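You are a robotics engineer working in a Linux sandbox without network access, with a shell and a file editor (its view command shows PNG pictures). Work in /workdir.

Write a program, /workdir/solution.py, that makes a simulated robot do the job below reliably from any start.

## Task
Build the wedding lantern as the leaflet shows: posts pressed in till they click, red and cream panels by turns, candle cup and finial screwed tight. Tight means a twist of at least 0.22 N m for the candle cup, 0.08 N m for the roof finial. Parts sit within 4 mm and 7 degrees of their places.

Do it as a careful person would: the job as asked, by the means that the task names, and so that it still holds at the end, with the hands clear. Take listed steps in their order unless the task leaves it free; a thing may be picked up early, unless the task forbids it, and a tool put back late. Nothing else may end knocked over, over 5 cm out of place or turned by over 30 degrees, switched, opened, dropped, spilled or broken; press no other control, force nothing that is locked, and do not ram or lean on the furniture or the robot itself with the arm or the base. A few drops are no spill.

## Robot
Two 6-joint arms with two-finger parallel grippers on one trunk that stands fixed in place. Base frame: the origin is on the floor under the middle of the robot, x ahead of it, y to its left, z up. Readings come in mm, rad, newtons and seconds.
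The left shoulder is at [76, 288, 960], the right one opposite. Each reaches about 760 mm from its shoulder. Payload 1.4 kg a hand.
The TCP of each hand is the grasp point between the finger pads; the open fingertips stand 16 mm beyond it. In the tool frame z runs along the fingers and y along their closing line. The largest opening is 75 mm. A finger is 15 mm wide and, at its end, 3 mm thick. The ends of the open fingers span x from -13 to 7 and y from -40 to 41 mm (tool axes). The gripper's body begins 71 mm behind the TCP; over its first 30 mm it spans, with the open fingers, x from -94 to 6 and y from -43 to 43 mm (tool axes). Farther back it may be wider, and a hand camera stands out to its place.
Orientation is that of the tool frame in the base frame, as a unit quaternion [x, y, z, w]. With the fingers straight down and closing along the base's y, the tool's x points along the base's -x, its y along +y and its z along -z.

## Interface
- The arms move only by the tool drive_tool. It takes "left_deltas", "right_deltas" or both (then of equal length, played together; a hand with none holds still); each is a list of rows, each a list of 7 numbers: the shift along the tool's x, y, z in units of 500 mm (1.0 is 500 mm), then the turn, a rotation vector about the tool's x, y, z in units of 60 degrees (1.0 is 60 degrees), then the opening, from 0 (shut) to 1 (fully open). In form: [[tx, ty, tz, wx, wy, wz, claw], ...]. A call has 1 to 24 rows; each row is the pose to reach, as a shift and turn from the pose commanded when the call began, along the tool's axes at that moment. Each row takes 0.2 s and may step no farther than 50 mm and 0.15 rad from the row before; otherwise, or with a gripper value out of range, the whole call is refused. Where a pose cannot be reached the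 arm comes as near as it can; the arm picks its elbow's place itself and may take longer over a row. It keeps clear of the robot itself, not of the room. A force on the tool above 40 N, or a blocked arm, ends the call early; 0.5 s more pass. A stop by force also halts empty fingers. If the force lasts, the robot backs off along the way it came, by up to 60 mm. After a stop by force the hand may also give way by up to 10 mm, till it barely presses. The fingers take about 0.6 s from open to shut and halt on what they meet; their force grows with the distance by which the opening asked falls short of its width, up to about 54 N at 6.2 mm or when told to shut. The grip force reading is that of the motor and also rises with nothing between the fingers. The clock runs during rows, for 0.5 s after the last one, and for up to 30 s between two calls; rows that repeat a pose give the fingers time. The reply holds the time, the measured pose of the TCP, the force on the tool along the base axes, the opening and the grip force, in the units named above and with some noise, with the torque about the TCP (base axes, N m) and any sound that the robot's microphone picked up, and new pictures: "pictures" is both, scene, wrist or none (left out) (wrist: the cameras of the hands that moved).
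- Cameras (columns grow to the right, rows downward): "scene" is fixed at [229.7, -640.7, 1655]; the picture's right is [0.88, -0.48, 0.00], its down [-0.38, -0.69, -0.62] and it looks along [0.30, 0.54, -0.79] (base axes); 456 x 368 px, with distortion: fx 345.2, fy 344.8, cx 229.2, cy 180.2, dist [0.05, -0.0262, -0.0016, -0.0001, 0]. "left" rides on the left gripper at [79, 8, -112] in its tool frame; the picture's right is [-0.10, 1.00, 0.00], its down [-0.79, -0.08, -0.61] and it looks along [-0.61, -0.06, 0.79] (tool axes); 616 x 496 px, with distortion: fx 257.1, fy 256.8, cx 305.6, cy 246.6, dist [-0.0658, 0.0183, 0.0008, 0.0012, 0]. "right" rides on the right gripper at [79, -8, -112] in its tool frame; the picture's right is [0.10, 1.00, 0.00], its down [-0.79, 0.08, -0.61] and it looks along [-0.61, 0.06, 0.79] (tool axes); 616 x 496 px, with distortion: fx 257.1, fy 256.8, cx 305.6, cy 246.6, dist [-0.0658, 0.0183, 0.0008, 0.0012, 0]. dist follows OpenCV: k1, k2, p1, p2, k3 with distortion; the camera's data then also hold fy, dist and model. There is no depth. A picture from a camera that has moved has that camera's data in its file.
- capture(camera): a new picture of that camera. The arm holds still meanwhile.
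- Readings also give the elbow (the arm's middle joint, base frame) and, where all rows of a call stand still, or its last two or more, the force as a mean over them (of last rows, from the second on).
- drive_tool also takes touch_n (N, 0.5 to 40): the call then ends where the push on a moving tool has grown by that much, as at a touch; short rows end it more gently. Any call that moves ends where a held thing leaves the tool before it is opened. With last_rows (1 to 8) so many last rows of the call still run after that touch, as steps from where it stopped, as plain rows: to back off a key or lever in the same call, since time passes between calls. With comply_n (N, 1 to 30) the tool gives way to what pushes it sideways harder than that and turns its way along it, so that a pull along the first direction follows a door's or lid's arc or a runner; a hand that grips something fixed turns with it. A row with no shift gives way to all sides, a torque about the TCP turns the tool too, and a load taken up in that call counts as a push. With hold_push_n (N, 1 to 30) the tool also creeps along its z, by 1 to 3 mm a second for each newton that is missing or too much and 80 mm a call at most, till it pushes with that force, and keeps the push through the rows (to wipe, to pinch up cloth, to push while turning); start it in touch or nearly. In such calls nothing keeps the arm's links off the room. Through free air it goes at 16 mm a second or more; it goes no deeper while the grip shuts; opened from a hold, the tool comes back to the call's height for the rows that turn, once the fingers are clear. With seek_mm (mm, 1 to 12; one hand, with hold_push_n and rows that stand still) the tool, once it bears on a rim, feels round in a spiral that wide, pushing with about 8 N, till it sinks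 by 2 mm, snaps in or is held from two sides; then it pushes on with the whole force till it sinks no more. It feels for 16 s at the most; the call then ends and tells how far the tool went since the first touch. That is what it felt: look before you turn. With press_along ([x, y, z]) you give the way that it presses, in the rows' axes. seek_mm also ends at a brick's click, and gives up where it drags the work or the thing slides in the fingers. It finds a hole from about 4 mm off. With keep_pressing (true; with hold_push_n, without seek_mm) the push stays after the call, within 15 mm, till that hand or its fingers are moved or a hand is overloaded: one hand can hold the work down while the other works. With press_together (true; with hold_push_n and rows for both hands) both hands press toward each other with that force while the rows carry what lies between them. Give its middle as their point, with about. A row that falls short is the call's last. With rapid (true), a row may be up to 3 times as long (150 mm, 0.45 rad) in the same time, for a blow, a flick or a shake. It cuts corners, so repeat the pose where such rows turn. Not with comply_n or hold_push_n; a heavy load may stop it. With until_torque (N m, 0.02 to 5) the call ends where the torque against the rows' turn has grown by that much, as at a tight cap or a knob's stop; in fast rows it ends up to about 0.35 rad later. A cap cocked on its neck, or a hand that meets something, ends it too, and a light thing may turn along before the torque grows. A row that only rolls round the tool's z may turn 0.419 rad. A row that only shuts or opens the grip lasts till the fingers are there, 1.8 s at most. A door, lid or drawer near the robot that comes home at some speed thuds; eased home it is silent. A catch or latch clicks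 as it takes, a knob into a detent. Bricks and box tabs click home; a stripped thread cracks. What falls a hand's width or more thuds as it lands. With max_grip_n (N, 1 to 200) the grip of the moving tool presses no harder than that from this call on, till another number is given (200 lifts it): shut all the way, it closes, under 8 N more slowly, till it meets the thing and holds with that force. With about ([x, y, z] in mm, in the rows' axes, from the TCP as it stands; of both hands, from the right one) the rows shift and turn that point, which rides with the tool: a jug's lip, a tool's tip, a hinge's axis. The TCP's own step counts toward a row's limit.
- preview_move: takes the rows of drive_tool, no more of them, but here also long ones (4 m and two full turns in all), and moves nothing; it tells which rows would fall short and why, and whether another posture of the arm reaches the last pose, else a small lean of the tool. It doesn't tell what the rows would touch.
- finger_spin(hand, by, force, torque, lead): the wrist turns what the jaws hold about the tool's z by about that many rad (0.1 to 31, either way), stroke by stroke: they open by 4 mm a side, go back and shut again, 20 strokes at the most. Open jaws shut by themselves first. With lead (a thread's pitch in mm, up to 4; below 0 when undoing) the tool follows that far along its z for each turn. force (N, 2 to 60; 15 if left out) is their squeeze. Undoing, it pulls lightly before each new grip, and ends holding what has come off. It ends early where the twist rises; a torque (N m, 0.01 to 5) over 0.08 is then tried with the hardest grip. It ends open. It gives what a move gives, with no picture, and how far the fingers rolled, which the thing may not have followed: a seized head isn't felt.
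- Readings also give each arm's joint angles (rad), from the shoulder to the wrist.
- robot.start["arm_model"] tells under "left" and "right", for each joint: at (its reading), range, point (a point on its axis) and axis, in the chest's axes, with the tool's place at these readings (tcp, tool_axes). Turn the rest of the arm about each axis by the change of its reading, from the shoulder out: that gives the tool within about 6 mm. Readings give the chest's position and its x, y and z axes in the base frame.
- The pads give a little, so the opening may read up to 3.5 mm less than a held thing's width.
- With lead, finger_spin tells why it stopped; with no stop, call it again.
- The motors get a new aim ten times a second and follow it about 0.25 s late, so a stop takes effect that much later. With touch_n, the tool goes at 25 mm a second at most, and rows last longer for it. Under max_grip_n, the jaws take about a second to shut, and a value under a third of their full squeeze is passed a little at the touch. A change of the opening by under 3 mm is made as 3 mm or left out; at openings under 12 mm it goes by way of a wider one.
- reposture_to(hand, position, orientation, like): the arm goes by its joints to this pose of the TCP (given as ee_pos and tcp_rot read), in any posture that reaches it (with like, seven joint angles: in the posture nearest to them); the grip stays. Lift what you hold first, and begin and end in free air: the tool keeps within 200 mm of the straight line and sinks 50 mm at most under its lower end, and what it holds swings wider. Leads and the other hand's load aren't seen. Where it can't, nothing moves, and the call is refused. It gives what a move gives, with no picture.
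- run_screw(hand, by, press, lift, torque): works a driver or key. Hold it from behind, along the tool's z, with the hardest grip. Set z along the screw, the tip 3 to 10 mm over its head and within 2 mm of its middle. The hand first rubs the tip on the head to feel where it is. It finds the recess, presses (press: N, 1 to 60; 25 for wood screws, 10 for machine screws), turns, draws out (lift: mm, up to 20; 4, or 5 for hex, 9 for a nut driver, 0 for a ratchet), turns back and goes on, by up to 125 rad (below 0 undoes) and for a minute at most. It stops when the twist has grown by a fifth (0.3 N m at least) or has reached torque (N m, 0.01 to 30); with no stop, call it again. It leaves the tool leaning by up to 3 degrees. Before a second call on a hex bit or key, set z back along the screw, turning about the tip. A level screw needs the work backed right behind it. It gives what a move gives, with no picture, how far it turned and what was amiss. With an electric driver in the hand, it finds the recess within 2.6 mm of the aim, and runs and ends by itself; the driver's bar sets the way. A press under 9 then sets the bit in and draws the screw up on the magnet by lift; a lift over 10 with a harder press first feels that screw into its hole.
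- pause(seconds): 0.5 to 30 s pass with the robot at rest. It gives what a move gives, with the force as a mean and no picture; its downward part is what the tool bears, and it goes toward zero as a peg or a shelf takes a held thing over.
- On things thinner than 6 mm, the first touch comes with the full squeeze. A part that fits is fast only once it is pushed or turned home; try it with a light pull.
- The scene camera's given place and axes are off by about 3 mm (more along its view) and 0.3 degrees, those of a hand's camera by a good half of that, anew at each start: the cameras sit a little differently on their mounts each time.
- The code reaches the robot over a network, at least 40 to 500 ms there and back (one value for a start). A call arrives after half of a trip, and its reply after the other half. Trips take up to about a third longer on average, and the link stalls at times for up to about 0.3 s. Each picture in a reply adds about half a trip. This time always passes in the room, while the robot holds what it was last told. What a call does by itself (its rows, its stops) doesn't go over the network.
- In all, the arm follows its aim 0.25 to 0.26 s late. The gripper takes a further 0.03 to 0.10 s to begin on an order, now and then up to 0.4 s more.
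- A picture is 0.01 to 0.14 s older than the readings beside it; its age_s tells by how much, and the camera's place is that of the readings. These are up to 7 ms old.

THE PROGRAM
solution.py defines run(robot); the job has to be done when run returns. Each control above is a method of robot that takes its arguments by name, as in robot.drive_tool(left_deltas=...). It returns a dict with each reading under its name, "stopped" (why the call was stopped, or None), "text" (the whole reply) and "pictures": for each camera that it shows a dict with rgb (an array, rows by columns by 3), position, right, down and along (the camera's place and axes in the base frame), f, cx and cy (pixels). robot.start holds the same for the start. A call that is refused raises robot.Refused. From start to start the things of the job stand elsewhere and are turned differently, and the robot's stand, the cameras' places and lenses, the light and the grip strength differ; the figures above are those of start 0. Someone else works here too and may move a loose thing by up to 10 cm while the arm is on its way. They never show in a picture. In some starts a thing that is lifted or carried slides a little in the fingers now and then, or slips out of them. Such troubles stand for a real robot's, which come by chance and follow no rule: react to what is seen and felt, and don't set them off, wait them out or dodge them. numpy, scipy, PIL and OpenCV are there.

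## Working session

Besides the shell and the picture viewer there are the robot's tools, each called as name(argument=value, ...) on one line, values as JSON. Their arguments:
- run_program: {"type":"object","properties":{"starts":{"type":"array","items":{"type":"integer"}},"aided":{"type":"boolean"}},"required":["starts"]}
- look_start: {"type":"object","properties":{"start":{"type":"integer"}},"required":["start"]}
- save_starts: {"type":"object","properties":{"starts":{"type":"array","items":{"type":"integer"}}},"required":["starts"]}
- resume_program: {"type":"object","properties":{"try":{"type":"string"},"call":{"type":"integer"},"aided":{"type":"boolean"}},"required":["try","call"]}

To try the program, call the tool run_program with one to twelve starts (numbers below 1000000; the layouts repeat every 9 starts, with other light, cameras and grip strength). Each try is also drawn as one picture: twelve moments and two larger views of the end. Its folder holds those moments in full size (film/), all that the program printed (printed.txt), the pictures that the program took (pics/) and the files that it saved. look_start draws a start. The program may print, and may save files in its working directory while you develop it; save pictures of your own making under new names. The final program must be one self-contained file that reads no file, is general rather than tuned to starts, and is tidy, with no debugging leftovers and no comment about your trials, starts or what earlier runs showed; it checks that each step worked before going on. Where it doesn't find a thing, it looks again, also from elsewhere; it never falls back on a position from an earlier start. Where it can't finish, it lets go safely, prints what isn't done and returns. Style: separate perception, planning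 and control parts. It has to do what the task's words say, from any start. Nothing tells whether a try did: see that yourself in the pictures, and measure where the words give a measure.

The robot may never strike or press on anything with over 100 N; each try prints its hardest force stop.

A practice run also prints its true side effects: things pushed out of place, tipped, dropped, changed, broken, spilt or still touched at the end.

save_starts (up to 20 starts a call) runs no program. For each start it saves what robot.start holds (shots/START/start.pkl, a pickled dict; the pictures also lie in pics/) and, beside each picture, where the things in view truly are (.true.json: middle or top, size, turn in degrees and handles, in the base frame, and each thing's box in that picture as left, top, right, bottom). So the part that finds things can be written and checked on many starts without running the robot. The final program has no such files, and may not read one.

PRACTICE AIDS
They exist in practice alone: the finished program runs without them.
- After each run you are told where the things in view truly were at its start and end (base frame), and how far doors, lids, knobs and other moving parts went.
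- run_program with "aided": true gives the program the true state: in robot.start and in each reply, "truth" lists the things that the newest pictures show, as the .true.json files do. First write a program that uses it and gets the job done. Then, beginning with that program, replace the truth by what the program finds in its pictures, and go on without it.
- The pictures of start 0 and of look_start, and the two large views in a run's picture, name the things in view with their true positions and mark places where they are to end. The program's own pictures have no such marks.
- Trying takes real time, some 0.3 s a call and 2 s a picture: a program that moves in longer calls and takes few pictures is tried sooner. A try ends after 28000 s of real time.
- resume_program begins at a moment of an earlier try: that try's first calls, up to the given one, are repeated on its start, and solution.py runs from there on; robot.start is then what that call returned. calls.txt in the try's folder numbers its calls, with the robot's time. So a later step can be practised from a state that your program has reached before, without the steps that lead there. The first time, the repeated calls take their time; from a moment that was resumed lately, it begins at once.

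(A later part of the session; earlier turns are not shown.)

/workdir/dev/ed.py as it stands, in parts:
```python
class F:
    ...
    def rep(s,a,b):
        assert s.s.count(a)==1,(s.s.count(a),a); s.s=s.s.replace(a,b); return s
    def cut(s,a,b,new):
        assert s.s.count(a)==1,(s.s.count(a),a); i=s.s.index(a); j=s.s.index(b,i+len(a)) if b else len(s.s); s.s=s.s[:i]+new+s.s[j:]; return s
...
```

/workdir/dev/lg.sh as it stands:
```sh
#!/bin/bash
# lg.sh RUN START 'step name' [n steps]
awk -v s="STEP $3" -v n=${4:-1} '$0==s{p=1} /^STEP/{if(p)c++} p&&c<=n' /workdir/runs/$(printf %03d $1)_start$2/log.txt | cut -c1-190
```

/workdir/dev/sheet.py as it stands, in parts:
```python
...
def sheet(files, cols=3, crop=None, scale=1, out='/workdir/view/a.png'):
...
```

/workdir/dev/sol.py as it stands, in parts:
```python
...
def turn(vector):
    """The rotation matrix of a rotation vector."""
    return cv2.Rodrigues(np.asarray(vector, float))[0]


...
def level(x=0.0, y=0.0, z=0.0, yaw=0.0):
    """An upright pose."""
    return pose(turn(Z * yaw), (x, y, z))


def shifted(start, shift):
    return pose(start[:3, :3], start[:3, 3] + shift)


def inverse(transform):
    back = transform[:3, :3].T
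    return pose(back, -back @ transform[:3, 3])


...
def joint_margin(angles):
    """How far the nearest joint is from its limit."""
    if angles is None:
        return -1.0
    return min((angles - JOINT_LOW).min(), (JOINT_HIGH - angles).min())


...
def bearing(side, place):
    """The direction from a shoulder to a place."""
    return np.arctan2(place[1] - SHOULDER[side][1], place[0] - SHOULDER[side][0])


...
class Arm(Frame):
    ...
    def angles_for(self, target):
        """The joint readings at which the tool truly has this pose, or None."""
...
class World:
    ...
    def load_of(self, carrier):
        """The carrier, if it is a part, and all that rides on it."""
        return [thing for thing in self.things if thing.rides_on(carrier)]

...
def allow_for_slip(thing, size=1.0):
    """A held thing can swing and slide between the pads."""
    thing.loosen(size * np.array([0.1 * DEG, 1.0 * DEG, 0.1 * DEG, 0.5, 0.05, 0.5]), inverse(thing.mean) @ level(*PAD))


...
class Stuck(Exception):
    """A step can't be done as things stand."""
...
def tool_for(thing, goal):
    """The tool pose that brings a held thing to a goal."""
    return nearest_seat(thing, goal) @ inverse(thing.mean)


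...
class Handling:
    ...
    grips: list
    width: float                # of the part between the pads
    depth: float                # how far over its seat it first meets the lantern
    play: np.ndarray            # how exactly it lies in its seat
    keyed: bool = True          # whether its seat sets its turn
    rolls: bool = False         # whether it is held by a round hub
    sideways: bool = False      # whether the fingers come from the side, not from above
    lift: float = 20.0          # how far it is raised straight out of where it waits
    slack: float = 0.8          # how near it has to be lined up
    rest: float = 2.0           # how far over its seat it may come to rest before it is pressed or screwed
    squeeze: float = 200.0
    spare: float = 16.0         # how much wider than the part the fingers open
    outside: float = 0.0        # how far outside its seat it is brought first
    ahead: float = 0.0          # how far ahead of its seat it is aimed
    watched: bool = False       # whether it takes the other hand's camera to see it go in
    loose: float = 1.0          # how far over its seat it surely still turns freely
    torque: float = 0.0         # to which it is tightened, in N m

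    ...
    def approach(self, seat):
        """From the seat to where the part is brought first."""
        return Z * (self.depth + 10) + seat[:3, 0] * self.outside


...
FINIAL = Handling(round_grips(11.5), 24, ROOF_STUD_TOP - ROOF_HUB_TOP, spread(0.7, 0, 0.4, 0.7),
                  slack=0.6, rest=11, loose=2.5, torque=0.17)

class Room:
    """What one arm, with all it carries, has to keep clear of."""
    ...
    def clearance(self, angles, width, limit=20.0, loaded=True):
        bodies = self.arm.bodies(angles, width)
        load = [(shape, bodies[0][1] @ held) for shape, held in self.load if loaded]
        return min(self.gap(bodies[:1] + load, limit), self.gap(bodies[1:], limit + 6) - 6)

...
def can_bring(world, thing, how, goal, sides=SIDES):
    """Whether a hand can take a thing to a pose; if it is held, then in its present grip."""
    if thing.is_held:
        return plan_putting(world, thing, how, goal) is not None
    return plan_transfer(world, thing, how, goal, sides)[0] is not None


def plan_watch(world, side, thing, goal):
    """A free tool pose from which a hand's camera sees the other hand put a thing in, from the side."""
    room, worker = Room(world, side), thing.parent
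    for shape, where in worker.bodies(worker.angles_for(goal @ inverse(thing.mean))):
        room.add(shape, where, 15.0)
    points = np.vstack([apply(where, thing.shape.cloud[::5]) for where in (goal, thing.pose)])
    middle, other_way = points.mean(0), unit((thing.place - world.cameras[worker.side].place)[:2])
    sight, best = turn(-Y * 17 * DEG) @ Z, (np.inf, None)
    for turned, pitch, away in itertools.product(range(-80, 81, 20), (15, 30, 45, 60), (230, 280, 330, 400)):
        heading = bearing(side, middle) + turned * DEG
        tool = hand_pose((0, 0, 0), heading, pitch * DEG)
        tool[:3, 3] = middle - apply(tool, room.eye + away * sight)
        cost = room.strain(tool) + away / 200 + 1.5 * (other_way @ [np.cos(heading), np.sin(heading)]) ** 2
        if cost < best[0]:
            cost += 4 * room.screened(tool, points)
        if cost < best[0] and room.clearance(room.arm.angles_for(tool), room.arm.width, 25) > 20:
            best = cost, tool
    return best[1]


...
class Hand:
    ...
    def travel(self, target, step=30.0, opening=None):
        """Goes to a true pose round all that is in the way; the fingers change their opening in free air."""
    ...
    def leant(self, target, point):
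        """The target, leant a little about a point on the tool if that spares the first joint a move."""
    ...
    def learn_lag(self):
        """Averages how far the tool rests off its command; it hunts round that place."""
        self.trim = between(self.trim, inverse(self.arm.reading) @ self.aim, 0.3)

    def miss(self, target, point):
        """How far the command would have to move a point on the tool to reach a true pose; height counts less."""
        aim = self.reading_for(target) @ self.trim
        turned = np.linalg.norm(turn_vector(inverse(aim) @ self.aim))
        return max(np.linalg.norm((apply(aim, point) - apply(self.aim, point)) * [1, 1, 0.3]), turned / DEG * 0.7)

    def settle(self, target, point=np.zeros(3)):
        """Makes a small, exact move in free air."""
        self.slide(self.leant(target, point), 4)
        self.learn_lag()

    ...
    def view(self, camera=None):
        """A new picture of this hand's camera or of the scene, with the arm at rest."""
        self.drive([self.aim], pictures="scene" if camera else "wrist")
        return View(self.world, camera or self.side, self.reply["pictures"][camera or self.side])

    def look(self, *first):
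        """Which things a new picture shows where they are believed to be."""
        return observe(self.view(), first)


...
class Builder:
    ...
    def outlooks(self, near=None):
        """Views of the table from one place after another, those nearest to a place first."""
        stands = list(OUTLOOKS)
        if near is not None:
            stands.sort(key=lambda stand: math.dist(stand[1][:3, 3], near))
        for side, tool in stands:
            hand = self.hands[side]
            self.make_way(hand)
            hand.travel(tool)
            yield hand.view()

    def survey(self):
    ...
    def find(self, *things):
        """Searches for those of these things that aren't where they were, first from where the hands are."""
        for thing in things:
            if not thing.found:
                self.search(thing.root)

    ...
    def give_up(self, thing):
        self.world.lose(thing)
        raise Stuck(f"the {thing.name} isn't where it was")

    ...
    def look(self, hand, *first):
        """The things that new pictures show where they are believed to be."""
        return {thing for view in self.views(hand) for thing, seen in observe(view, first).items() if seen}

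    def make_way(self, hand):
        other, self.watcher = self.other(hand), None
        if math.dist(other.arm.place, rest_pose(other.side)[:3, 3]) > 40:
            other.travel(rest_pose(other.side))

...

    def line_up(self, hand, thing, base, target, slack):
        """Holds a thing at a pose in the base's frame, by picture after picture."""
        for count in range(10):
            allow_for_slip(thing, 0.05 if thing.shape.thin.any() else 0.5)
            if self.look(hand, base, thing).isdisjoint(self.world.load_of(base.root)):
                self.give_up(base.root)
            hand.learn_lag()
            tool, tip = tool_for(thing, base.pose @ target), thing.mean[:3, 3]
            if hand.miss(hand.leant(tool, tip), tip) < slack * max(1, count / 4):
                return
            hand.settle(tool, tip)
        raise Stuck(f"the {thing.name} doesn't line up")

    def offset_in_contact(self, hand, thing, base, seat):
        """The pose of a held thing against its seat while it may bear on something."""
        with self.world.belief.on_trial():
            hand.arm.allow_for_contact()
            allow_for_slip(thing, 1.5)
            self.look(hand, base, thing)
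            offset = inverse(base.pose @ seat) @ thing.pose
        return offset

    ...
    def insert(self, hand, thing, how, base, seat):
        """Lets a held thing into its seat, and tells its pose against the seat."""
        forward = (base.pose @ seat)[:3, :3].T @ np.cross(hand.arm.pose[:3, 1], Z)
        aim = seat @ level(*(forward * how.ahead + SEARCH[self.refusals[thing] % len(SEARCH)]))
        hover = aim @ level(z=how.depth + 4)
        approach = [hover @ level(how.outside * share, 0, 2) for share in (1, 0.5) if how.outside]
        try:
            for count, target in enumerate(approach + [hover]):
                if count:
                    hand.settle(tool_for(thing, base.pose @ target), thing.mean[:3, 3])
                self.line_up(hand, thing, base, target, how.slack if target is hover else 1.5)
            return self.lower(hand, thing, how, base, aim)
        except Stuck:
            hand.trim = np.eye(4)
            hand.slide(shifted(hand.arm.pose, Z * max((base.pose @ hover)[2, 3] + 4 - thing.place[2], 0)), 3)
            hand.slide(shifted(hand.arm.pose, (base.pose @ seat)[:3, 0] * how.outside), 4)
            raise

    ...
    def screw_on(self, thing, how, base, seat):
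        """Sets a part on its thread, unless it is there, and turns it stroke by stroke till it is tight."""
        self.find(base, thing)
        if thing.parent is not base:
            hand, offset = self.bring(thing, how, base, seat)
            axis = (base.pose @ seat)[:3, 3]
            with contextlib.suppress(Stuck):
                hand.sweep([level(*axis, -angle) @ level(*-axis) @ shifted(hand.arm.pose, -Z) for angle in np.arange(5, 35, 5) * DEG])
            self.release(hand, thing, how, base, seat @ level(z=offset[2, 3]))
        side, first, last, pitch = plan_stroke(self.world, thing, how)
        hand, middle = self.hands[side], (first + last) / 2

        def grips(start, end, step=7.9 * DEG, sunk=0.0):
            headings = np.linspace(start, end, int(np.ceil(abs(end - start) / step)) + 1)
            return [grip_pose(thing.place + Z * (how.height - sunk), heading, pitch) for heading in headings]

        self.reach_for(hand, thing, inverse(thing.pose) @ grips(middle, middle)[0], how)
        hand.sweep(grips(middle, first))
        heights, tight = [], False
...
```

View /workdir/runs/031_start71/film.png

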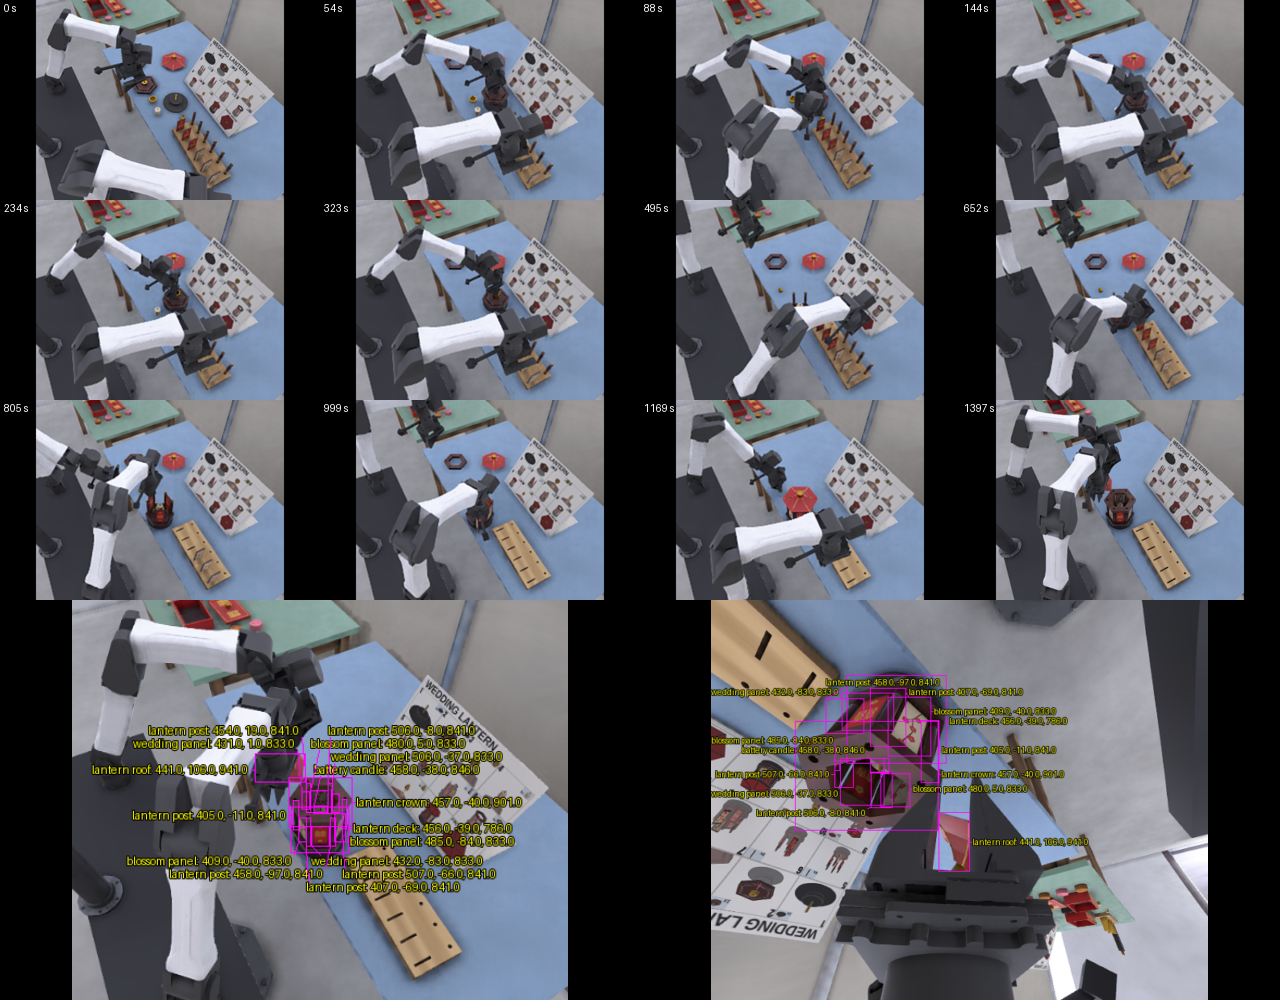

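```bash
cd /workdir; for s in 65 71 72; do echo == $s; ls runs/031_start$s/pics | grep png | tail -32 | tr '\n' ' '; echo; done; cat runs/031_start72/pics/$(ls runs/031_start72/pics | grep json | tail -1); grep -v drive_tool runs/031_start65/calls.txt | tail -12;  grep -v drive_tool runs/031_start71/calls.txt | head -8; tail -3 runs/031_start72/calls.txt; cat dev/sheet.py | head -20
```

```text
== 65
740_left.png 741_right.png 743_left.png 744_right.png 746_left.png 747_right.png 750_left.png 751_right.png 756_left.png 758_left.png 764_left.png 765_left.png 767_left.png 769_left.png 771_left.png 773_left.png 777_left.png 780_right.png 783_left.png 787_right.png 790_left.png 793_right.png 805_left.png 806_right.png 809_left.png 810_right.png 811_left.png 812_right.png 816_left.png 820_right.png 823_left.png 826_right.png 
== 71
732_right.png 734_left.png 735_right.png 737_left.png 738_right.png 740_left.png 741_right.png 743_left.png 744_right.png 747_left.png 748_right.png 753_left.png 755_left.png 761_left.png 762_left.png 764_left.png 766_left.png 768_left.png 770_left.png 772_left.png 774_left.png 776_left.png 778_left.png 780_left.png 787_left.png 788_right.png 789_left.png 790_right.png 794_left.png 798_right.png 801_left.png 804_right.png 
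== 72
672_left.png 674_right.png 675_left.png 678_right.png 679_left.png 684_right.png 686_right.png 694_right.png 695_left.png 697_right.png 698_left.png 700_right.png 701_left.png 703_right.png 704_left.png 706_right.png 707_left.png 709_right.png 710_left.png 712_right.png 713_left.png 717_right.png 718_left.png 723_left.png 725_left.png 731_left.png 733_left.png 735_left.png 739_left.png 744_right.png 762_left.png 767_left.png 
{"position": [435.9, 305.4, 808.4], "right": [0.0868, 0.9909, 0.1021], "down": [0.0537, -0.1071, 0.9929], "along": [0.9948, -0.0807, -0.0625], "f": 257.1, "cx": 305.6, "cy": 246.6, "fy": 256.8, "dist": [-0.0658, 0.0183, 0.0008, 0.0012, 0], "model": "radial", "age_s": 0.082}1 4.7 s reposture_to
3 8.6 s reposture_to
741 1277.8 s reposture_to
778 1371.0 s reposture_to
1 4.8 s reposture_to
3 8.2 s reposture_to
746 1263.6 s reposture_to
749 1266.3 s reposture_to
752 1269.0 s reposture_to
755 1271.7 s reposture_to
758 1274.4 s reposture_to
761 1277.1 s reposture_to
709 1178.7 s drive_tool
710 1182.6 s drive_tool
711 1183.6 s drive_tool
import sys, cv2, numpy as np, glob, os
def sheet(files, cols=3, crop=None, scale=1, out='/workdir/view/a.png'):
    ims=[]
    for f in files:
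        im=cv2.imread(f)
        if 'scene' not in f and 'film' not in f: im=im[::-1,::-1]
        if crop: im=im[crop[1]:crop[3],crop[0]:crop[2]]
        im=cv2.resize(im,None,fx=scale,fy=scale,interpolation=cv2.INTER_CUBIC if scale>1 else cv2.INTER_AREA).copy()
        cv2.putText(im,os.path.basename(f)[:-4],(3,14),0,0.5,(0,255,255),1)
        ims.append(im)
    h=max(i.shape[0] for i in ims); w=max(i.shape[1] for i in ims)
    ims=[np.pad(i,((0,h-i.shape[0]),(0,w-i.shape[1]),(0,0))) for i in ims]
    while len(ims)%cols: ims.append(np.zeros_like(ims[0]))
    cv2.imwrite(out,np.vstack([np.hstack(ims[i:i+cols]) for i in range(0,len(ims),cols)]))
if __name__=='__main__':
    import argparse
    a=argparse.ArgumentParser(); a.add_argument('run'); a.add_argument('n',nargs='+'); a.add_argument('-c',type=int,default=3); a.add_argument('-k',type=int,nargs=4); a.add_argument('-s',type=float,default=1); a.add_argument('-o',default='a')
    a=a.parse_args()
    d=glob.glob(f'/workdir/runs/{int(a.run):03d}_*')[0]
    fs=[]
```

```bash
cd /workdir/dev; cat > ps.py <<'EOF'
import sys,glob
from sheet import sheet
fs=[]
for a in sys.argv[3:]:
    r,s,ns=a.split('.')
    for n in ns.split(','): fs+=glob.glob('/workdir/runs/%03d_start%s/pics/%03d_*.png'%(int(r),s,int(n)))
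sheet(fs,int(sys.argv[1]),None,float(sys.argv[2]))
EOF
python3 ps.py 4 0.7 31.65.762,764,769,771,773 31.71.762,770,778,780 31.72.731,733,735,739
```

```text
(no output)
```

View /workdir/view/a.png

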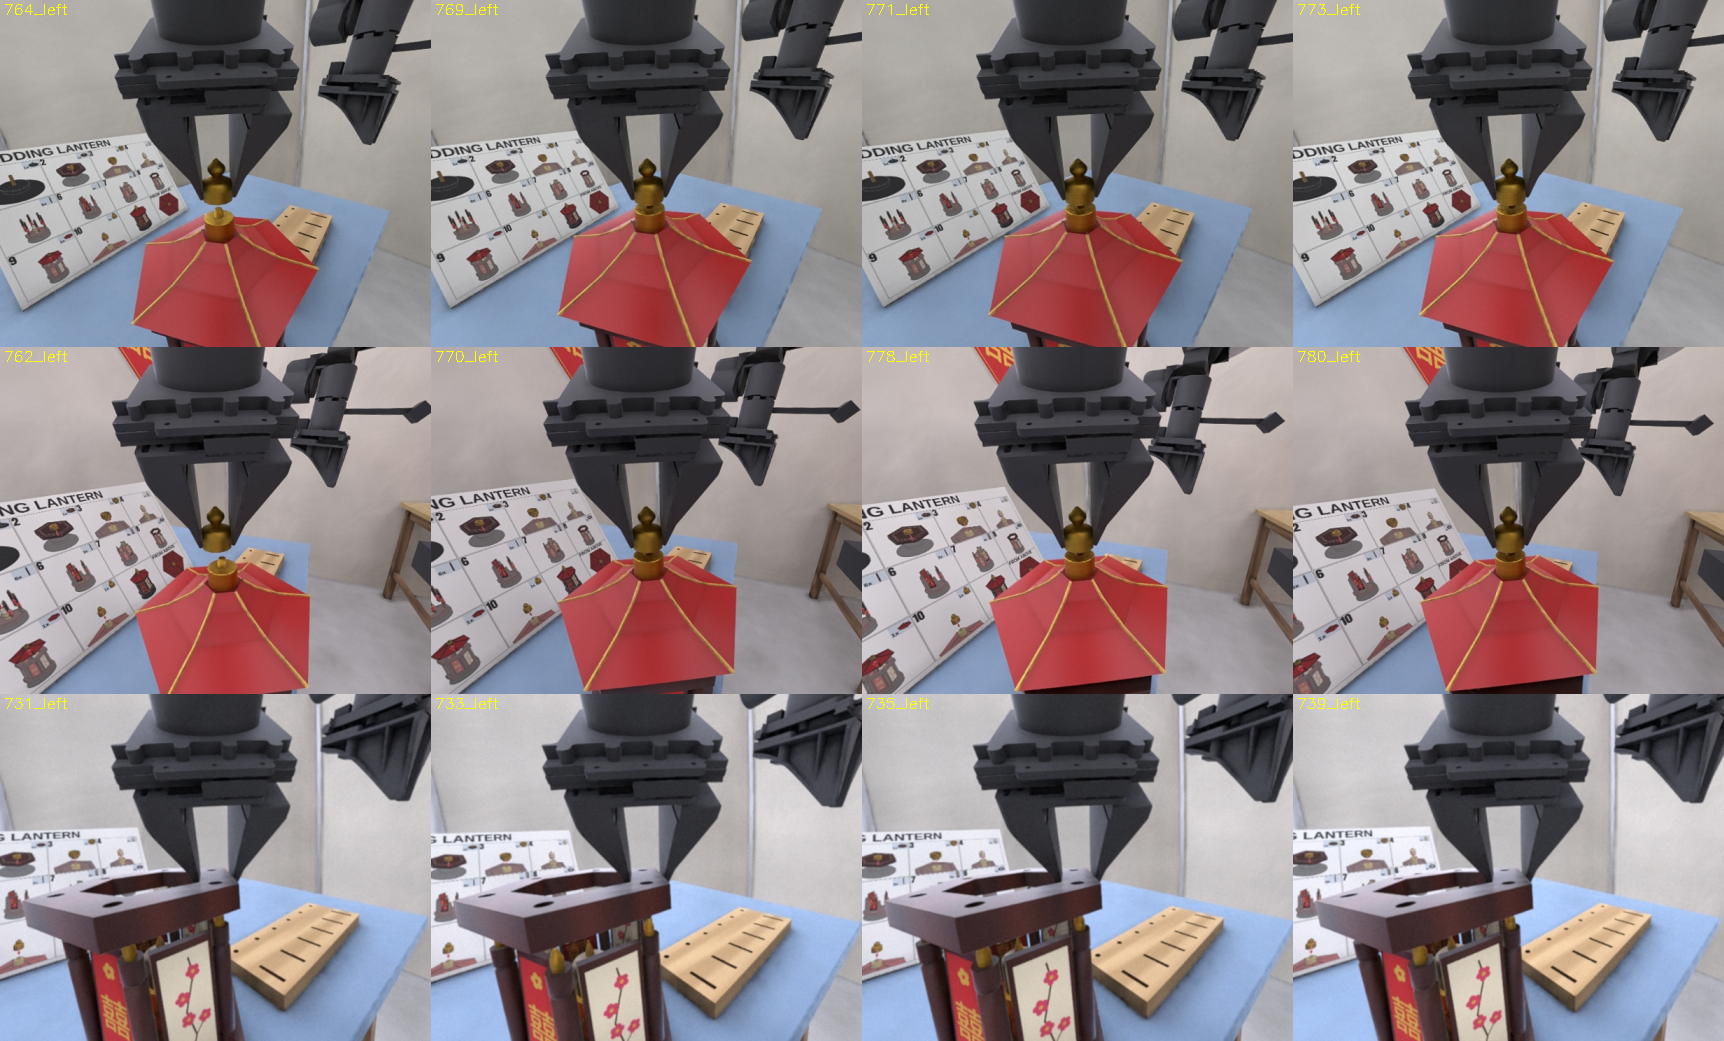

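```bash
cd /workdir/dev; for s in 53 56 62; do echo == $s; ./lg.sh 30 $s 'the finial' 60 | grep -E "miss [0-9]|offset|height|held|roof (True|False)" | head -16 | cut -c1-130; done; for s in 54 50; do echo == $s;  ./lg.sh 30 $s 'the crown' 60 | grep -E "look" | cut -c1-200; done; cat t33.py
```

```text
== 53
     held True [5.4 0.1 18.8 | -98.0 -116.9 28.7] 23.2
  look #713 left roof True n96 a0.89 d[ 0. -0. -0.] finial True n30 a0.96 d[ 0.3 -0.1  0. ] seen 2 missed [] 0.1s
     miss 2.63 [-0.6 -1.1 6.3 | -3.0 -1.0 19.7] slack 0.10
  look #715 left roof True n89 a0.87 d[-0.6 -0.1  0.1] finial True n31 a0.85 d[ 0.1 -0.   0. ] seen 2 missed [] 0.2s
     miss 0.56 [0.4 0.4 0.1 | -0.8 -0.5 19.7] slack 0.14
  look #717 left roof True n82 a0.89 d[ 0.3  0.7 -0.8] finial True n32 a0.85 d[ 0.5 -0.2 -0.1] seen 2 missed [] 0.2s
     offset [0.0 0.1 8.0 | -3.1 -1.4 19.9] [-4.1  2.7  1.7]
  look #721 left roof True n74 a0.88 d[ 0.1 -0.2  0.2] seen 1 missed [] 0.2s
  look #734 right roof True n82 a0.96 d[ 0.4 -0.2  0.4] finial True n46 a0.74 d[ 0.6 -0.4  0.2] seen 2 missed [] 0.3s
   height 7.31 [453.3 -31.5 901.7 | -0.1 -0.1 33.1]
  look #740 right roof True n82 a0.94 d[-0.2 -0.5  0.2] finial True n46 a0.89 d[-0.2 -0.8 -0.8] seen 2 missed [] 0.2s
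   height 6.32 [453.0 -32.6 901.7 | -0.1 -0.1 32.9]
  look #746 right roof True n83 a0.73 d[0.3 0.5 0.3] finial True n46 a0.92 d[ 0.4  0.2 -0.4] seen 2 missed [] 0.3s
   height 5.68 [453.5 -32.8 901.7 | -0.1 -0.1 33.4]
  look #752 right roof True n82 a0.87 d[0.  0.6 0.5] finial True n46 a0.74 d[0.1 0.3 0. ] seen 2 missed [] 0.3s
   height 5.22 [453.6 -32.8 901.7 | -0.1 -0.1 33.5]
== 56
     held True [5.4 0.0 18.2 | 12.8 -145.3 -3.9] 23.6
  look #783 right roof True n94 a0.91 d[-0. -0.  0.] finial True n32 a1.00 d[0.3 0.2 0. ] seen 2 missed [] 0.2s
     miss 1.62 [-1.3 -1.3 3.7 | 0.8 -1.3 50.1] slack 0.15
  look #785 right roof True n88 a0.91 d[-0.1  0.1 -0.2] finial True n33 a1.00 d[0.1 0.1 0. ] seen 2 missed [] 0.3s
     miss 0.54 [-0.1 -0.0 0.6 | 0.4 -0.7 50.0] slack 0.18
  look #787 right roof True n83 a0.93 d[ 0.3  0.2 -0.9] finial True n33 a1.00 d[ 0.3  0.2 -0. ] seen 3 missed [] 0.3s
     offset [-0.1 -0.3 8.0 | 1.3 -2.2 50.1] [0.5 0.2 7.8]
  look #791 right roof True n74 a0.92 d[ 0.6  0.4 -0.1] seen 2 missed [] 0.2s
  look #802 right roof True n83 a0.92 d[ 0.2 -0.  -0.2] finial True n48 a0.80 d[ 0.4 -0.2 -0.9] seen 3 missed [] 0.2s
   height 7.02 [447.1 -61.2 901.6 | 0.0 -0.1 -27.8]
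  look #808 right roof True n83 a0.92 d[ 0.2 -0.1 -0.1] finial True n48 a0.97 d[ 0.3 -0.3 -0.8] seen 3 missed [] 0.2s
   height 6.32 [447.0 -61.8 901.7 | -0.0 -0.1 -28.3]
  look #814 right roof True n83 a0.93 d[-0.3  0.9  0. ] finial True n48 a0.92 d[-0.2  0.5 -0.6] seen 4 missed [] 0.3s
   height 5.70 [446.7 -62.0 901.7 | -0.0 -0.1 -28.2]
  look #820 right roof True n83 a0.93 d[0.  1.3 0.2] finial True n48 a0.93 d[-0.   1.  -0.7] seen 5 missed ['post 6'] 0.3s
   height 4.83 [446.2 -61.4 901.7 | -0.0 -0.1 -28.8]
== 62
     held True [5.3 0.1 19.0 | -98.0 -116.7 28.8] 23.8
  look #658 left roof True n97 a0.94 d[0. 0. 0.] finial True n32 a0.96 d[ 0.  -0.   0.1] seen 2 missed [] 0.2s
     miss 2.15 [-1.0 0.6 6.1 | -2.5 -0.7 20.1] slack -0.02
  look #660 left roof True n86 a0.97 d[-0.2  0.   0.1] finial True n32 a0.96 d[-0.  0.  0.] seen 2 missed [] 0.2s
     miss 0.40 [-0.4 0.5 -0.6 | -0.2 -0.5 20.1] slack 0.01
  look #662 left roof True n82 a0.87 d[ 1.1 -1.  -0.8] finial True n32 a0.96 d[ 0. -0. -0.] seen 2 missed [] 0.2s
     offset [-0.4 0.4 8.4 | -1.7 -0.7 20.8] [0.9 0.6 7.1]
  look #666 left roof True n74 a0.92 d[ 0.5 -1.7  0.2] seen 1 missed [] 0.2s
  look #679 right roof True n78 a0.73 d[-0.4 -1.4  0.4] finial True n46 a0.89 d[-0.2 -1.9 -0.2] seen 2 missed [] 0.2s
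   height 7.17 [461.1 -43.0 901.3 | -0.2 -0.1 29.5]
  look #685 right roof True n80 a0.85 d[0.5 0.9 0.5] finial True n46 a0.92 d[ 0.7  0.6 -0. ] seen 2 missed [] 0.2s
   height 6.64 [462.3 -42.8 901.3 | -0.2 -0.1 29.0]
  look #691 right roof True n80 a0.84 d[0.4 0.5 0.3] finial True n46 a0.87 d[ 0.4  0.1 -0.5] seen 2 missed [] 0.2s
   height 5.90 [462.5 -43.1 901.3 | -0.2 -0.1 28.6]
  look #697 right roof True n80 a0.94 d[-0.1  1.   0.3] finial True n46 a0.74 d[-0.1  0.7 -0.3] seen 2 missed [] 0.2s
   height 5.26 [462.5 -42.9 901.3 | -0.2 -0.1 28.8]
== 54
  look #664 left crown True n175 a0.94 d[ 0.4  3.7 -0.5] seen 2 missed [] 0.2s
  look #666 left crown True n163 a0.96 d[ 0.2  0.6 -0.2] seen 2 missed [] 0.2s
  look #672 left seen 11 missed ['candle', 'red panel 1'] 0.3s
  look #673 left deck True n23 a0.70 d[-0.  0.  0.] crown True n153 a0.96 d[-0. -0. -0.] seen 13 missed ['candle'] 0.3s
  look #675 left deck True n23 a0.70 d[-0.1  0.1 -0. ] crown True n153 a0.93 d[-0.  0.  0.] seen 13 missed [] 0.4s
  look #677 left deck True n22 a0.86 d[-0.1 -0.5  0.1] crown True n153 a0.95 d[ 0. -0. -0.] seen 12 missed ['candle'] 0.3s
  look #679 left deck True n28 a0.71 d[0.7 0.5 0.2] crown True n153 a0.96 d[-0. -0.  0.] seen 11 missed [] 0.4s
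  look #681 left deck True n31 a0.65 d[0.3 0.9 0.1] crown True n153 a0.95 d[-0. -0.  0.] seen 10 missed [] 0.4s
  look #684 left deck True n10 a0.80 d[ 0.4  0.6 -0.5] seen 8 missed [] 0.3s
  look #687 left roof True n95 a0.89 d[0.9 2.3 0.4] seen 1 missed [] 0.2s
  look #689 left roof True n101 a0.85 d[-0.3 -0.6 -0.1] seen 1 missed [] 0.1s
  look #696 left seen 0 missed [] 0.1s
  look #697 right seen 6 missed [] 0.3s
  look #699 left crown True n14 a1.00 d[-0.4 -0.4 -0.5] roof True n94 a0.83 d[ 0. -0.  0.] seen 2 missed [] 0.3s
  look #700 right crown True n94 a0.96 d[ 0.  -0.   0.1] roof True n49 a0.80 d[ 0.  -0.2 -0.1] seen 7 missed [] 0.3s
  look #702 left crown None n7 a0.29 d[-0.  0.  0.] roof True n94 a0.81 d[-0.  0.  0.] seen 1 missed [] 0.2s
  look #703 right crown True n48 a0.91 d[-0. -0. -0.] roof True n49 a0.76 d[-0.3 -0.1 -0.5] seen 7 missed [] 0.3s
  look #705 left crown None n4 a0.75 d[-0. -0.  0.] roof True n94 a0.80 d[-0.  0.  0.] seen 1 missed [] 0.2s
  look #706 right crown True n60 a1.00 d[ 0. -0.  0.] roof True n49 a0.82 d[-0.2 -0.2  0.1] seen 7 missed [] 0.3s
  look #708 left crown None n8 a0.38 d[0. 0. 0.] roof True n94 a0.79 d[-0.  0.  0.] seen 1 missed [] 0.2s
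  look #709 right crown True n25 a1.00 d[0. 0. 0.] roof True n50 a0.90 d[-1.3 -1.3 -0.2] seen 7 missed [] 0.3s
  look #711 left crown None n8 a0.38 d[-0. -0. -0.] roof True n94 a0.79 d[-0.2  0.2  0. ] seen 1 missed [] 0.2s
  look #712 right crown True n24 a0.96 d[ 0. -0.  0.] roof True n51 a0.94 d[-0.5 -1.2  0.3] seen 7 missed [] 0.3s
  look #715 left crown None n0 a0.00 d[0. 0. 0.] seen 0 missed [] 0.0s
  look #716 right crown True n24 a1.00 d[0.1 0.  0. ] seen 6 missed [] 0.2s
  look #721 right finial True n50 a0.98 d[-1.6  0.1  0.3] seen 1 missed [] 0.2s
  look #723 right finial True n47 a0.93 d[ 0.1 -0.7 -0.3] seen 1 missed [] 0.2s
  look #729 right seen 1 missed [] 0.2s
  look #730 right roof True n92 a0.88 d[-0. -0.  0.] finial True n32 a0.96 d[0.2 0.1 0. ] seen 2 missed [] 0.1s
  look #732 right roof True n86 a0.83 d[ 0.2 -0.6  0. ] finial True n32 a0.85 d[0.2 0.1 0. ] seen 2 missed [] 0.2s
  look #734 right roof True n82 a0.88 d[-0.5 -0.1 -1.1] finial True n32 a0.92 d[-0.3 -0.2 -0.1] seen 2 missed [] 0.3s
  look #738 right roof True n74 a0.85 d[0.3 0.2 0.2] seen 2 missed [] 0.2s
  look #740 right finial True n50 a0.93 d[ 0.6 -0.8 -0.1] seen 2 missed [] 0.2s
  look #742 right finial True n48 a0.92 d[-0.1  0.6  0.3] seen 3 missed [] 0.2s
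  look #749 right roof True n81 a0.84 d[-0.9  0.1  0.5] finial True n49 a0.82 d[-0.5 -0.2 -0.1] seen 2 missed [] 0.2s
  look #755 right roof True n82 a0.84 d[-1.2  0.4  0.3] finial True n48 a0.78 d[-1.   0.1 -0.4] seen 2 missed [] 0.2s
  look #761 right roof True n81 a0.94 d[-1.1  1.   0.6] finial True n48 a0.84 d[-0.9  0.7 -0.1] seen 2 missed [] 0.2s
  look #767 right roof True n82 a0.82 d[-0.6  0.5  0.2] finial True n49 a0.92 d[-0.4  0.3 -0.4] seen 2 missed [] 0.2s
  look #773 right roof True n81 a0.89 d[-0.2  0.8  0.4] finial True n48 a0.85 d[-0.2  0.5 -0.3] seen 4 missed [] 0.3s
  look #779 right roof True n80 a0.90 d[ 0.4 -0.2  0.4] finial True n49 a0.88 d[ 0.4 -0.5 -0.2] seen 2 missed [] 0.2s
  look #785 right roof True n81 a0.94 d[-0.2  1.1  0.2] finial True n49 a0.88 d[-0.2  0.8 -0.5] seen 4 missed [] 0.2s
  look #789 right roof True n81 a0.95 d[0.3 0.  0.5] finial True n49 a0.88 d[ 0.3 -0.1  0. ] seen 4 missed ['post 6'] 0.3s
  look #793 right roof True n83 a0.95 d[-0.1  1.1  0.2] finial True n49 a0.88 d[ 0.   0.9 -0.2] seen 4 missed ['post 6', 'cream panel 1'] 0.3s
  look #820 right roof True n81 a0.93 d[-0.1  0.3  0.3] finial True n49 a0.87 d[-0.1  0.2 -0. ] seen 4 missed [] 0.2s
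  look #847 right roof True n81 a0.94 d[ 0.2 -0.2  0.3] finial True n48 a0.86 d[ 0.2 -0.4  0.1] seen 4 missed [] 0.3s
  look #874 right roof True n81 a0.74 d[ 0.6 -0.4  0.5] finial True n49 a0.93 d[ 0.5 -0.6 -0.3] seen 4 missed [] 0.2s
  look #896 right roof True n76 a0.86 d[-1.2  2.7  0.1] finial True n49 a0.96 d[-1.2  2.5  0.1] seen 2 missed [] 0.2s
== 50
  look #636 left crown True n186 a1.00 d[0.8 0.4 1.5] seen 6 missed [] 0.3s
  look #638 left crown True n180 a0.97 d[-0.1 -0.   0.3] seen 6 missed [] 0.2s
  look #644 left seen 7 missed ['red panel 3'] 0.4s
  look #645 left deck None n9 a0.89 d[-0.  0. -0.] crown True n170 a0.97 d[-0.  0.  0.] seen 8 missed ['red panel 3'] 0.3s
  look #647 left deck True n15 a1.00 d[0.3 0.2 0. ] crown True n170 a0.96 d[-0.  0.  0.] seen 8 missed ['red panel 3'] 0.3s
  look #649 left deck True n15 a1.00 d[-0.4 -0.1 -0. ] crown True n170 a0.98 d[-0.  0. -0.] seen 7 missed ['red panel 3'] 0.3s
  look #651 left deck False n14 a0.86 d[-0.5 -0.3 -0.7] crown True n170 a0.97 d[-0.  0.  0.] seen 2 missed ['deck', 'post 2', 'post 4', 'post 6', 'red panel 3', 'cream panel 3'] 0.5s
  look #654 left deck None n5 a1.00 d[ 0.9 -0.1  0.1] seen 5 missed [] 0.3s
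  look #658 left roof True n83 a0.95 d[ 0.4 -3.5  2.5] seen 1 missed [] 0.2s
  look #661 left roof True n88 a0.93 d[0.6 1.8 0.3] seen 1 missed [] 0.1s
  look #670 left roof True n80 a0.94 d[ 5.6 -1.5  2. ] seen 1 missed [] 0.2s
  look #674 left roof True n86 a0.91 d[0.6 0.6 0.4] seen 1 missed [] 0.2s
  look #676 left roof True n79 a0.78 d[ 0.2  0.2 -0. ] seen 1 missed [] 0.1s
  look #683 left seen 2 missed [] 0.2s
  look #684 right seen 6 missed ['post 6', 'cream panel 3'] 0.3s
  look #685 left crown True n47 a0.94 d[ 0. -0. -0.] roof True n70 a0.93 d[-0.1  0.1 -0. ] seen 3 missed [] 0.2s
  look #686 right crown True n95 a0.87 d[ 0.  0. -0.] roof True n53 a0.83 d[ 0.1 -0.1  0. ] seen 8 missed ['cream panel 3'] 0.2s
  look #688 left crown True n34 a1.00 d[0.1 0.3 0.1] roof True n70 a0.91 d[-0.1  0.1 -0. ] seen 3 missed [] 0.3s
  look #689 right crown True n56 a0.93 d[ 0.1  0.  -0. ] roof True n60 a0.85 d[ 0.  0. -0.] seen 8 missed ['cream panel 3'] 0.2s
  look #691 left crown True n40 a0.95 d[-0.1  0.2  0.2] roof True n70 a0.91 d[ 0.  0. -0.] seen 3 missed [] 0.3s
  look #692 right crown True n64 a0.89 d[-0.1  0.1 -0.1] roof True n57 a0.89 d[-0. -0. -0.] seen 8 missed ['cream panel 3'] 0.2s
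  look #694 left crown True n51 a0.94 d[ 0.4  0.4 -0.2] roof True n70 a0.94 d[-0.   0.1 -0. ] seen 3 missed [] 0.3s
  look #695 right crown True n75 a0.85 d[0. 0. 0.] roof True n55 a0.93 d[-0.  -0.   0.1] seen 8 missed ['cream panel 3'] 0.5s
  look #697 left crown True n33 a0.94 d[ 0.2 -0.3 -0.4] roof True n70 a0.93 d[-0.1  0.1 -0. ] seen 3 missed [] 0.3s
  look #698 right crown True n42 a0.93 d[ 0.3 -0.3  0. ] roof True n60 a0.82 d[ 0.5 -0.6  0. ] seen 7 missed ['post 6', 'cream panel 3'] 0.3s
  look #700 left crown True n21 a0.90 d[-0.1  0.4 -0.1] roof True n70 a0.94 d[-0.1  0.2 -0. ] seen 4 missed [] 0.4s
  look #701 right crown True n26 a1.00 d[ 0.2 -0.1  0.2] roof True n60 a0.92 d[ 0.3 -0.2  0.2] seen 8 missed ['post 6'] 0.3s
  look #704 left crown None n0 a0.00 d[ 0.  -0.2  0.3] seen 1 missed [] 0.2s
  look #705 right crown True n26 a0.88 d[ 0.3 -0.   0.1] seen 7 missed ['post 6'] 0.3s
  look #710 right finial True n50 a0.90 d[ 0.8 -1.1 -0.2] seen 3 missed [] 0.2s
  look #712 right finial True n48 a1.00 d[-1.3  1.  -0.4] seen 2 missed [] 0.2s
  look #718 right seen 1 missed [] 0.2s
  look #719 right roof True n93 a0.91 d[-0.  0.  0.] finial True n36 a0.94 d[0.2 0.  0. ] seen 2 missed [] 0.2s
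  look #721 right roof True n85 a0.85 d[-0.2 -0.3 -0.2] finial True n36 a0.94 d[0.  0.  0.1] seen 2 missed [] 0.2s
  look #723 right roof True n86 a0.88 d[0.1 0.  0.1] finial True n36 a0.91 d[0. 0. 0.] seen 2 missed [] 0.2s
  look #725 right roof True n82 a0.87 d[-0.1 -0.4 -0.8] finial True n36 a0.90 d[-0.4 -0.1  0.2] seen 2 missed [] 0.3s
  look #729 right roof True n71 a0.82 d[ 0.  -0.1 -0.1] seen 1 missed [] 0.2s
  look #731 right finial True n48 a0.91 d[ 0.6 -1.   0.1] seen 2 missed [] 0.2s
  look #733 right finial True n48 a0.95 d[-0.1  0.3  0.2] seen 3 missed [] 0.2s
  look #740 right roof True n82 a0.88 d[-0.1 -1.3  0. ] finial True n48 a0.77 d[ 0.1 -1.4 -0.7] seen 2 missed [] 0.2s
  look #746 right roof True n83 a0.63 d[ 0.2 -0.9  0.2] finial True n48 a0.85 d[ 0.1 -1.2 -0.2] seen 3 missed [] 0.3s
  look #752 right roof True n82 a0.59 d[-0.  -0.1  0.1] finial True n48 a0.61 d[-0.  -0.2  0. ] seen 3 missed [] 0.4s
  look #758 right roof True n83 a0.64 d[0.3 0.9 0.1] finial True n48 a0.92 d[ 0.4  0.6 -0.9] seen 3 missed [] 0.3s
  look #764 right roof True n82 a0.61 d[0.1 0.9 0.1] finial True n48 a0.87 d[ 0.   0.6 -0.8] seen 3 missed [] 0.3s
  look #770 right roof True n82 a0.90 d[0.7 0.6 0.1] finial True n48 a0.90 d[ 0.6  0.5 -0.9] seen 3 missed [] 0.3s
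  look #776 right roof True n82 a0.95 d[0.1 0.5 0. ] finial True n48 a0.90 d[ 0.1  0.4 -0.8] seen 3 missed [] 0.3s
  look #780 right roof True n83 a0.87 d[ 0.2 -0.1  0.4] finial True n48 a0.88 d[ 0.2 -0.2 -0. ] seen 3 missed [] 0.2s
  look #784 right roof True n81 a0.95 d[-0.2  0.1 -0. ] finial True n48 a0.89 d[-0.2 -0.1 -0.3] seen 3 missed [] 0.3s
  look #811 right roof True n81 a0.94 d[0.3 0.5 0.1] finial True n48 a0.93 d[ 0.3  0.4 -0.2] seen 3 missed [] 0.3s
  look #838 right roof True n82 a0.90 d[-0.1  0.3 -0.2] finial True n48 a0.89 d[-0.1  0.3 -0.5] seen 3 missed [] 0.3s
  look #865 right roof True n81 a0.93 d[-0.2 -0.5 -0.1] finial True n48 a0.90 d[-0.2 -0.7 -0.8] seen 3 missed [] 0.2s
  look #887 right roof True n74 a0.85 d[-1.6  1.7  0.2] finial True n50 a0.98 d[-1.6  1.7  0.2] seen 2 missed [] 0.2s
from util import *
import sys
L=load(sys.argv[1])
for k,(c,a,r) in enumerate(L['calls'],1):
    if int(sys.argv[2])<=k<=int(sys.argv[3]):
        side='left' if 'left_deltas' in a else 'right'
        T=pose(Rotation.from_quat(r[side+'_tcp_rot']).as_matrix(),r[side+'_ee_pos'])
        print(k,side[0],len(a.get(side+'_deltas',[])),np.round(apply(T,PAD)),hp(side,T),r[side+'_width'],r[side+'_grasp_force'],r[side+'_wrist_force'],r[side+'_moment'][2],[(t['centre'],t['yaw']) for t in r.get('truth') or [] if any(n in t['name'] for n in sys.argv[4:])],r['stopped'] or '')
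```

```bash
cd /workdir/dev; python3 - <<'EOF'
from ed import F
with F('e') as f:
    f.rep('''    slack: float = 0.8          # how near it has to be lined up
''','''    hover: float = 4.0          # how far over that depth it is lined up
    slack: float = 0.8          # how near it has to be lined up
''')
    f.rep("return Z * (self.depth + 10) + seat","return Z * (self.depth + self.hover + 6) + seat")
    f.rep("slack=0.6, rest=11, loose=2.5","hover=7.5, slack=0.6, rest=11, loose=2.5")
    f.rep('''def plan_watch(''','''def plan_outlook(world, side, tool):
    """A tool pose for looking, drawn back as far as it takes to be well clear of everything."""
    room = Room(world, side)
    for back in range(0, 200, 40):
        drawn = shifted(tool, -back * turn(Z * bearing(side, tool[:3, 3])) @ X)
        angles = room.arm.angles_for(drawn)
        if joint_margin(angles) > 0.05 and room.clearance(angles, room.arm.width, 30) > 25:
            return drawn
    raise Stuck("there is no room to look")


def plan_watch(''')
with F('g') as f:
    f.rep('''            self.make_way(hand)
            hand.travel(tool)
            yield hand.view()
''','''            with contextlib.suppress(Stuck):
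                self.make_way(hand)
                hand.travel(plan_outlook(self.world, side, tool))
            yield hand.view()
''')
    f.rep('''        if thing.is_held:
            return self.hands[thing.parent.side]
        self.find(thing)
''','''        if thing.is_held:
            if not self.watcher or self.failures % 4 == 0:
                self.make_way(self.hands[thing.parent.side])
            return self.hands[thing.parent.side]
        self.find(thing)
''')
    f.cut('    def line_up(','    def offset_in_contact','''    def line_up(self, hand, thing, base, target, slack, caught=-np.inf):
        """Holds a thing at a pose in the base's frame, by picture after picture, unless it is so low that its thread has caught."""
        for count in range(10):
            allow_for_slip(thing, 0.05 if thing.shape.thin.any() else 0.5)
            if self.look(hand, base, thing).isdisjoint(self.world.load_of(base.root)):
                self.give_up(base.root)
            hand.learn_lag()
            tool, tip = tool_for(thing, base.pose @ target), thing.mean[:3, 3]
            if hand.miss(hand.leant(tool, tip), tip) < slack * max(1, count / 4) or (inverse(base.pose) @ thing.pose)[2, 3] < caught:
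                return
            hand.settle(tool, tip)
        raise Stuck(f"the {thing.name} doesn't line up")

''')
    f.rep("hover = aim @ level(z=how.depth + 4)\n","hover, caught = aim @ level(z=how.depth + how.hover), seat[2, 3] + how.rest if how.torque else -np.inf\n")
    f.rep("how.slack if target is hover else 1.5)","how.slack if target is hover else 1.5, caught)")
EOF
cat ed.py; cat x.py; grep -h -A1 "held True" /dev/null; cd ..; for f in runs/02[578]_*/log.txt runs/030_*/log.txt; do awk '/^STEP the finial/{p=1} p&&/miss [0-9]/{gsub(/\[/,"");if($5<-1.2)printf "%s %s; ",substr(FILENAME,6,11),$5}' $f; done; echo; for f in runs/02[578]_*/log.txt runs/030_*/log.txt; do awk '/^STEP the finial/{p=1} p&&/offset/{gsub(/\[/,"");printf "%s ",$4}' $f; done
```

```text
class F:
    def __init__(s,k):
        import glob; s.p=glob.glob(f'/workdir/src/{k}*.py')[0]; s.s=open(s.p).read()
    def rep(s,a,b):
        assert s.s.count(a)==1,(s.s.count(a),a); s.s=s.s.replace(a,b); return s
    def cut(s,a,b,new):
        assert s.s.count(a)==1,(s.s.count(a),a); i=s.s.index(a); j=s.s.index(b,i+len(a)) if b else len(s.s); s.s=s.s[:i]+new+s.s[j:]; return s
    def __enter__(s): return s
    def __exit__(s,e,*a):
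        if e is None: open(s.p,'w').write(s.s)
def script(robot):
    b = begin(robot); w = b.world
    b.ATTEMPTS = 12
    go(b)
    b.ATTEMPTS = 6; print('STEP end')
    b.let_go()
027_start29 -1.3; 027_start35 -1.7; 
8.7 8.1 8.3 7.7 8.5 7.9 7.9 8.0 8.4 8.3 8.3 8.2 8.2 8.1 8.3 7.8 8.3 8.1 8.4 8.0 8.4 8.3 7.9 8.5 8.2 7.8 8.2 8.5 8.1 8.0 8.2 8.0 8.0 8.0 8.1 8.5 8.4 
```

```bash
cd /workdir/dev; python3 - <<'EOF'
import glob
from sheet import sheet
fs=[f'/workdir/runs/031_start65/pics/{n}_left.png' for n in (765,767,769,771,773,777)]+[f'/workdir/runs/031_start71/pics/{n}_left.png' for n in (762,764,766,768,780,787)]
sheet(fs,6,(270,215,350,365),2.6)
EOF
```

```text
(no output)
```

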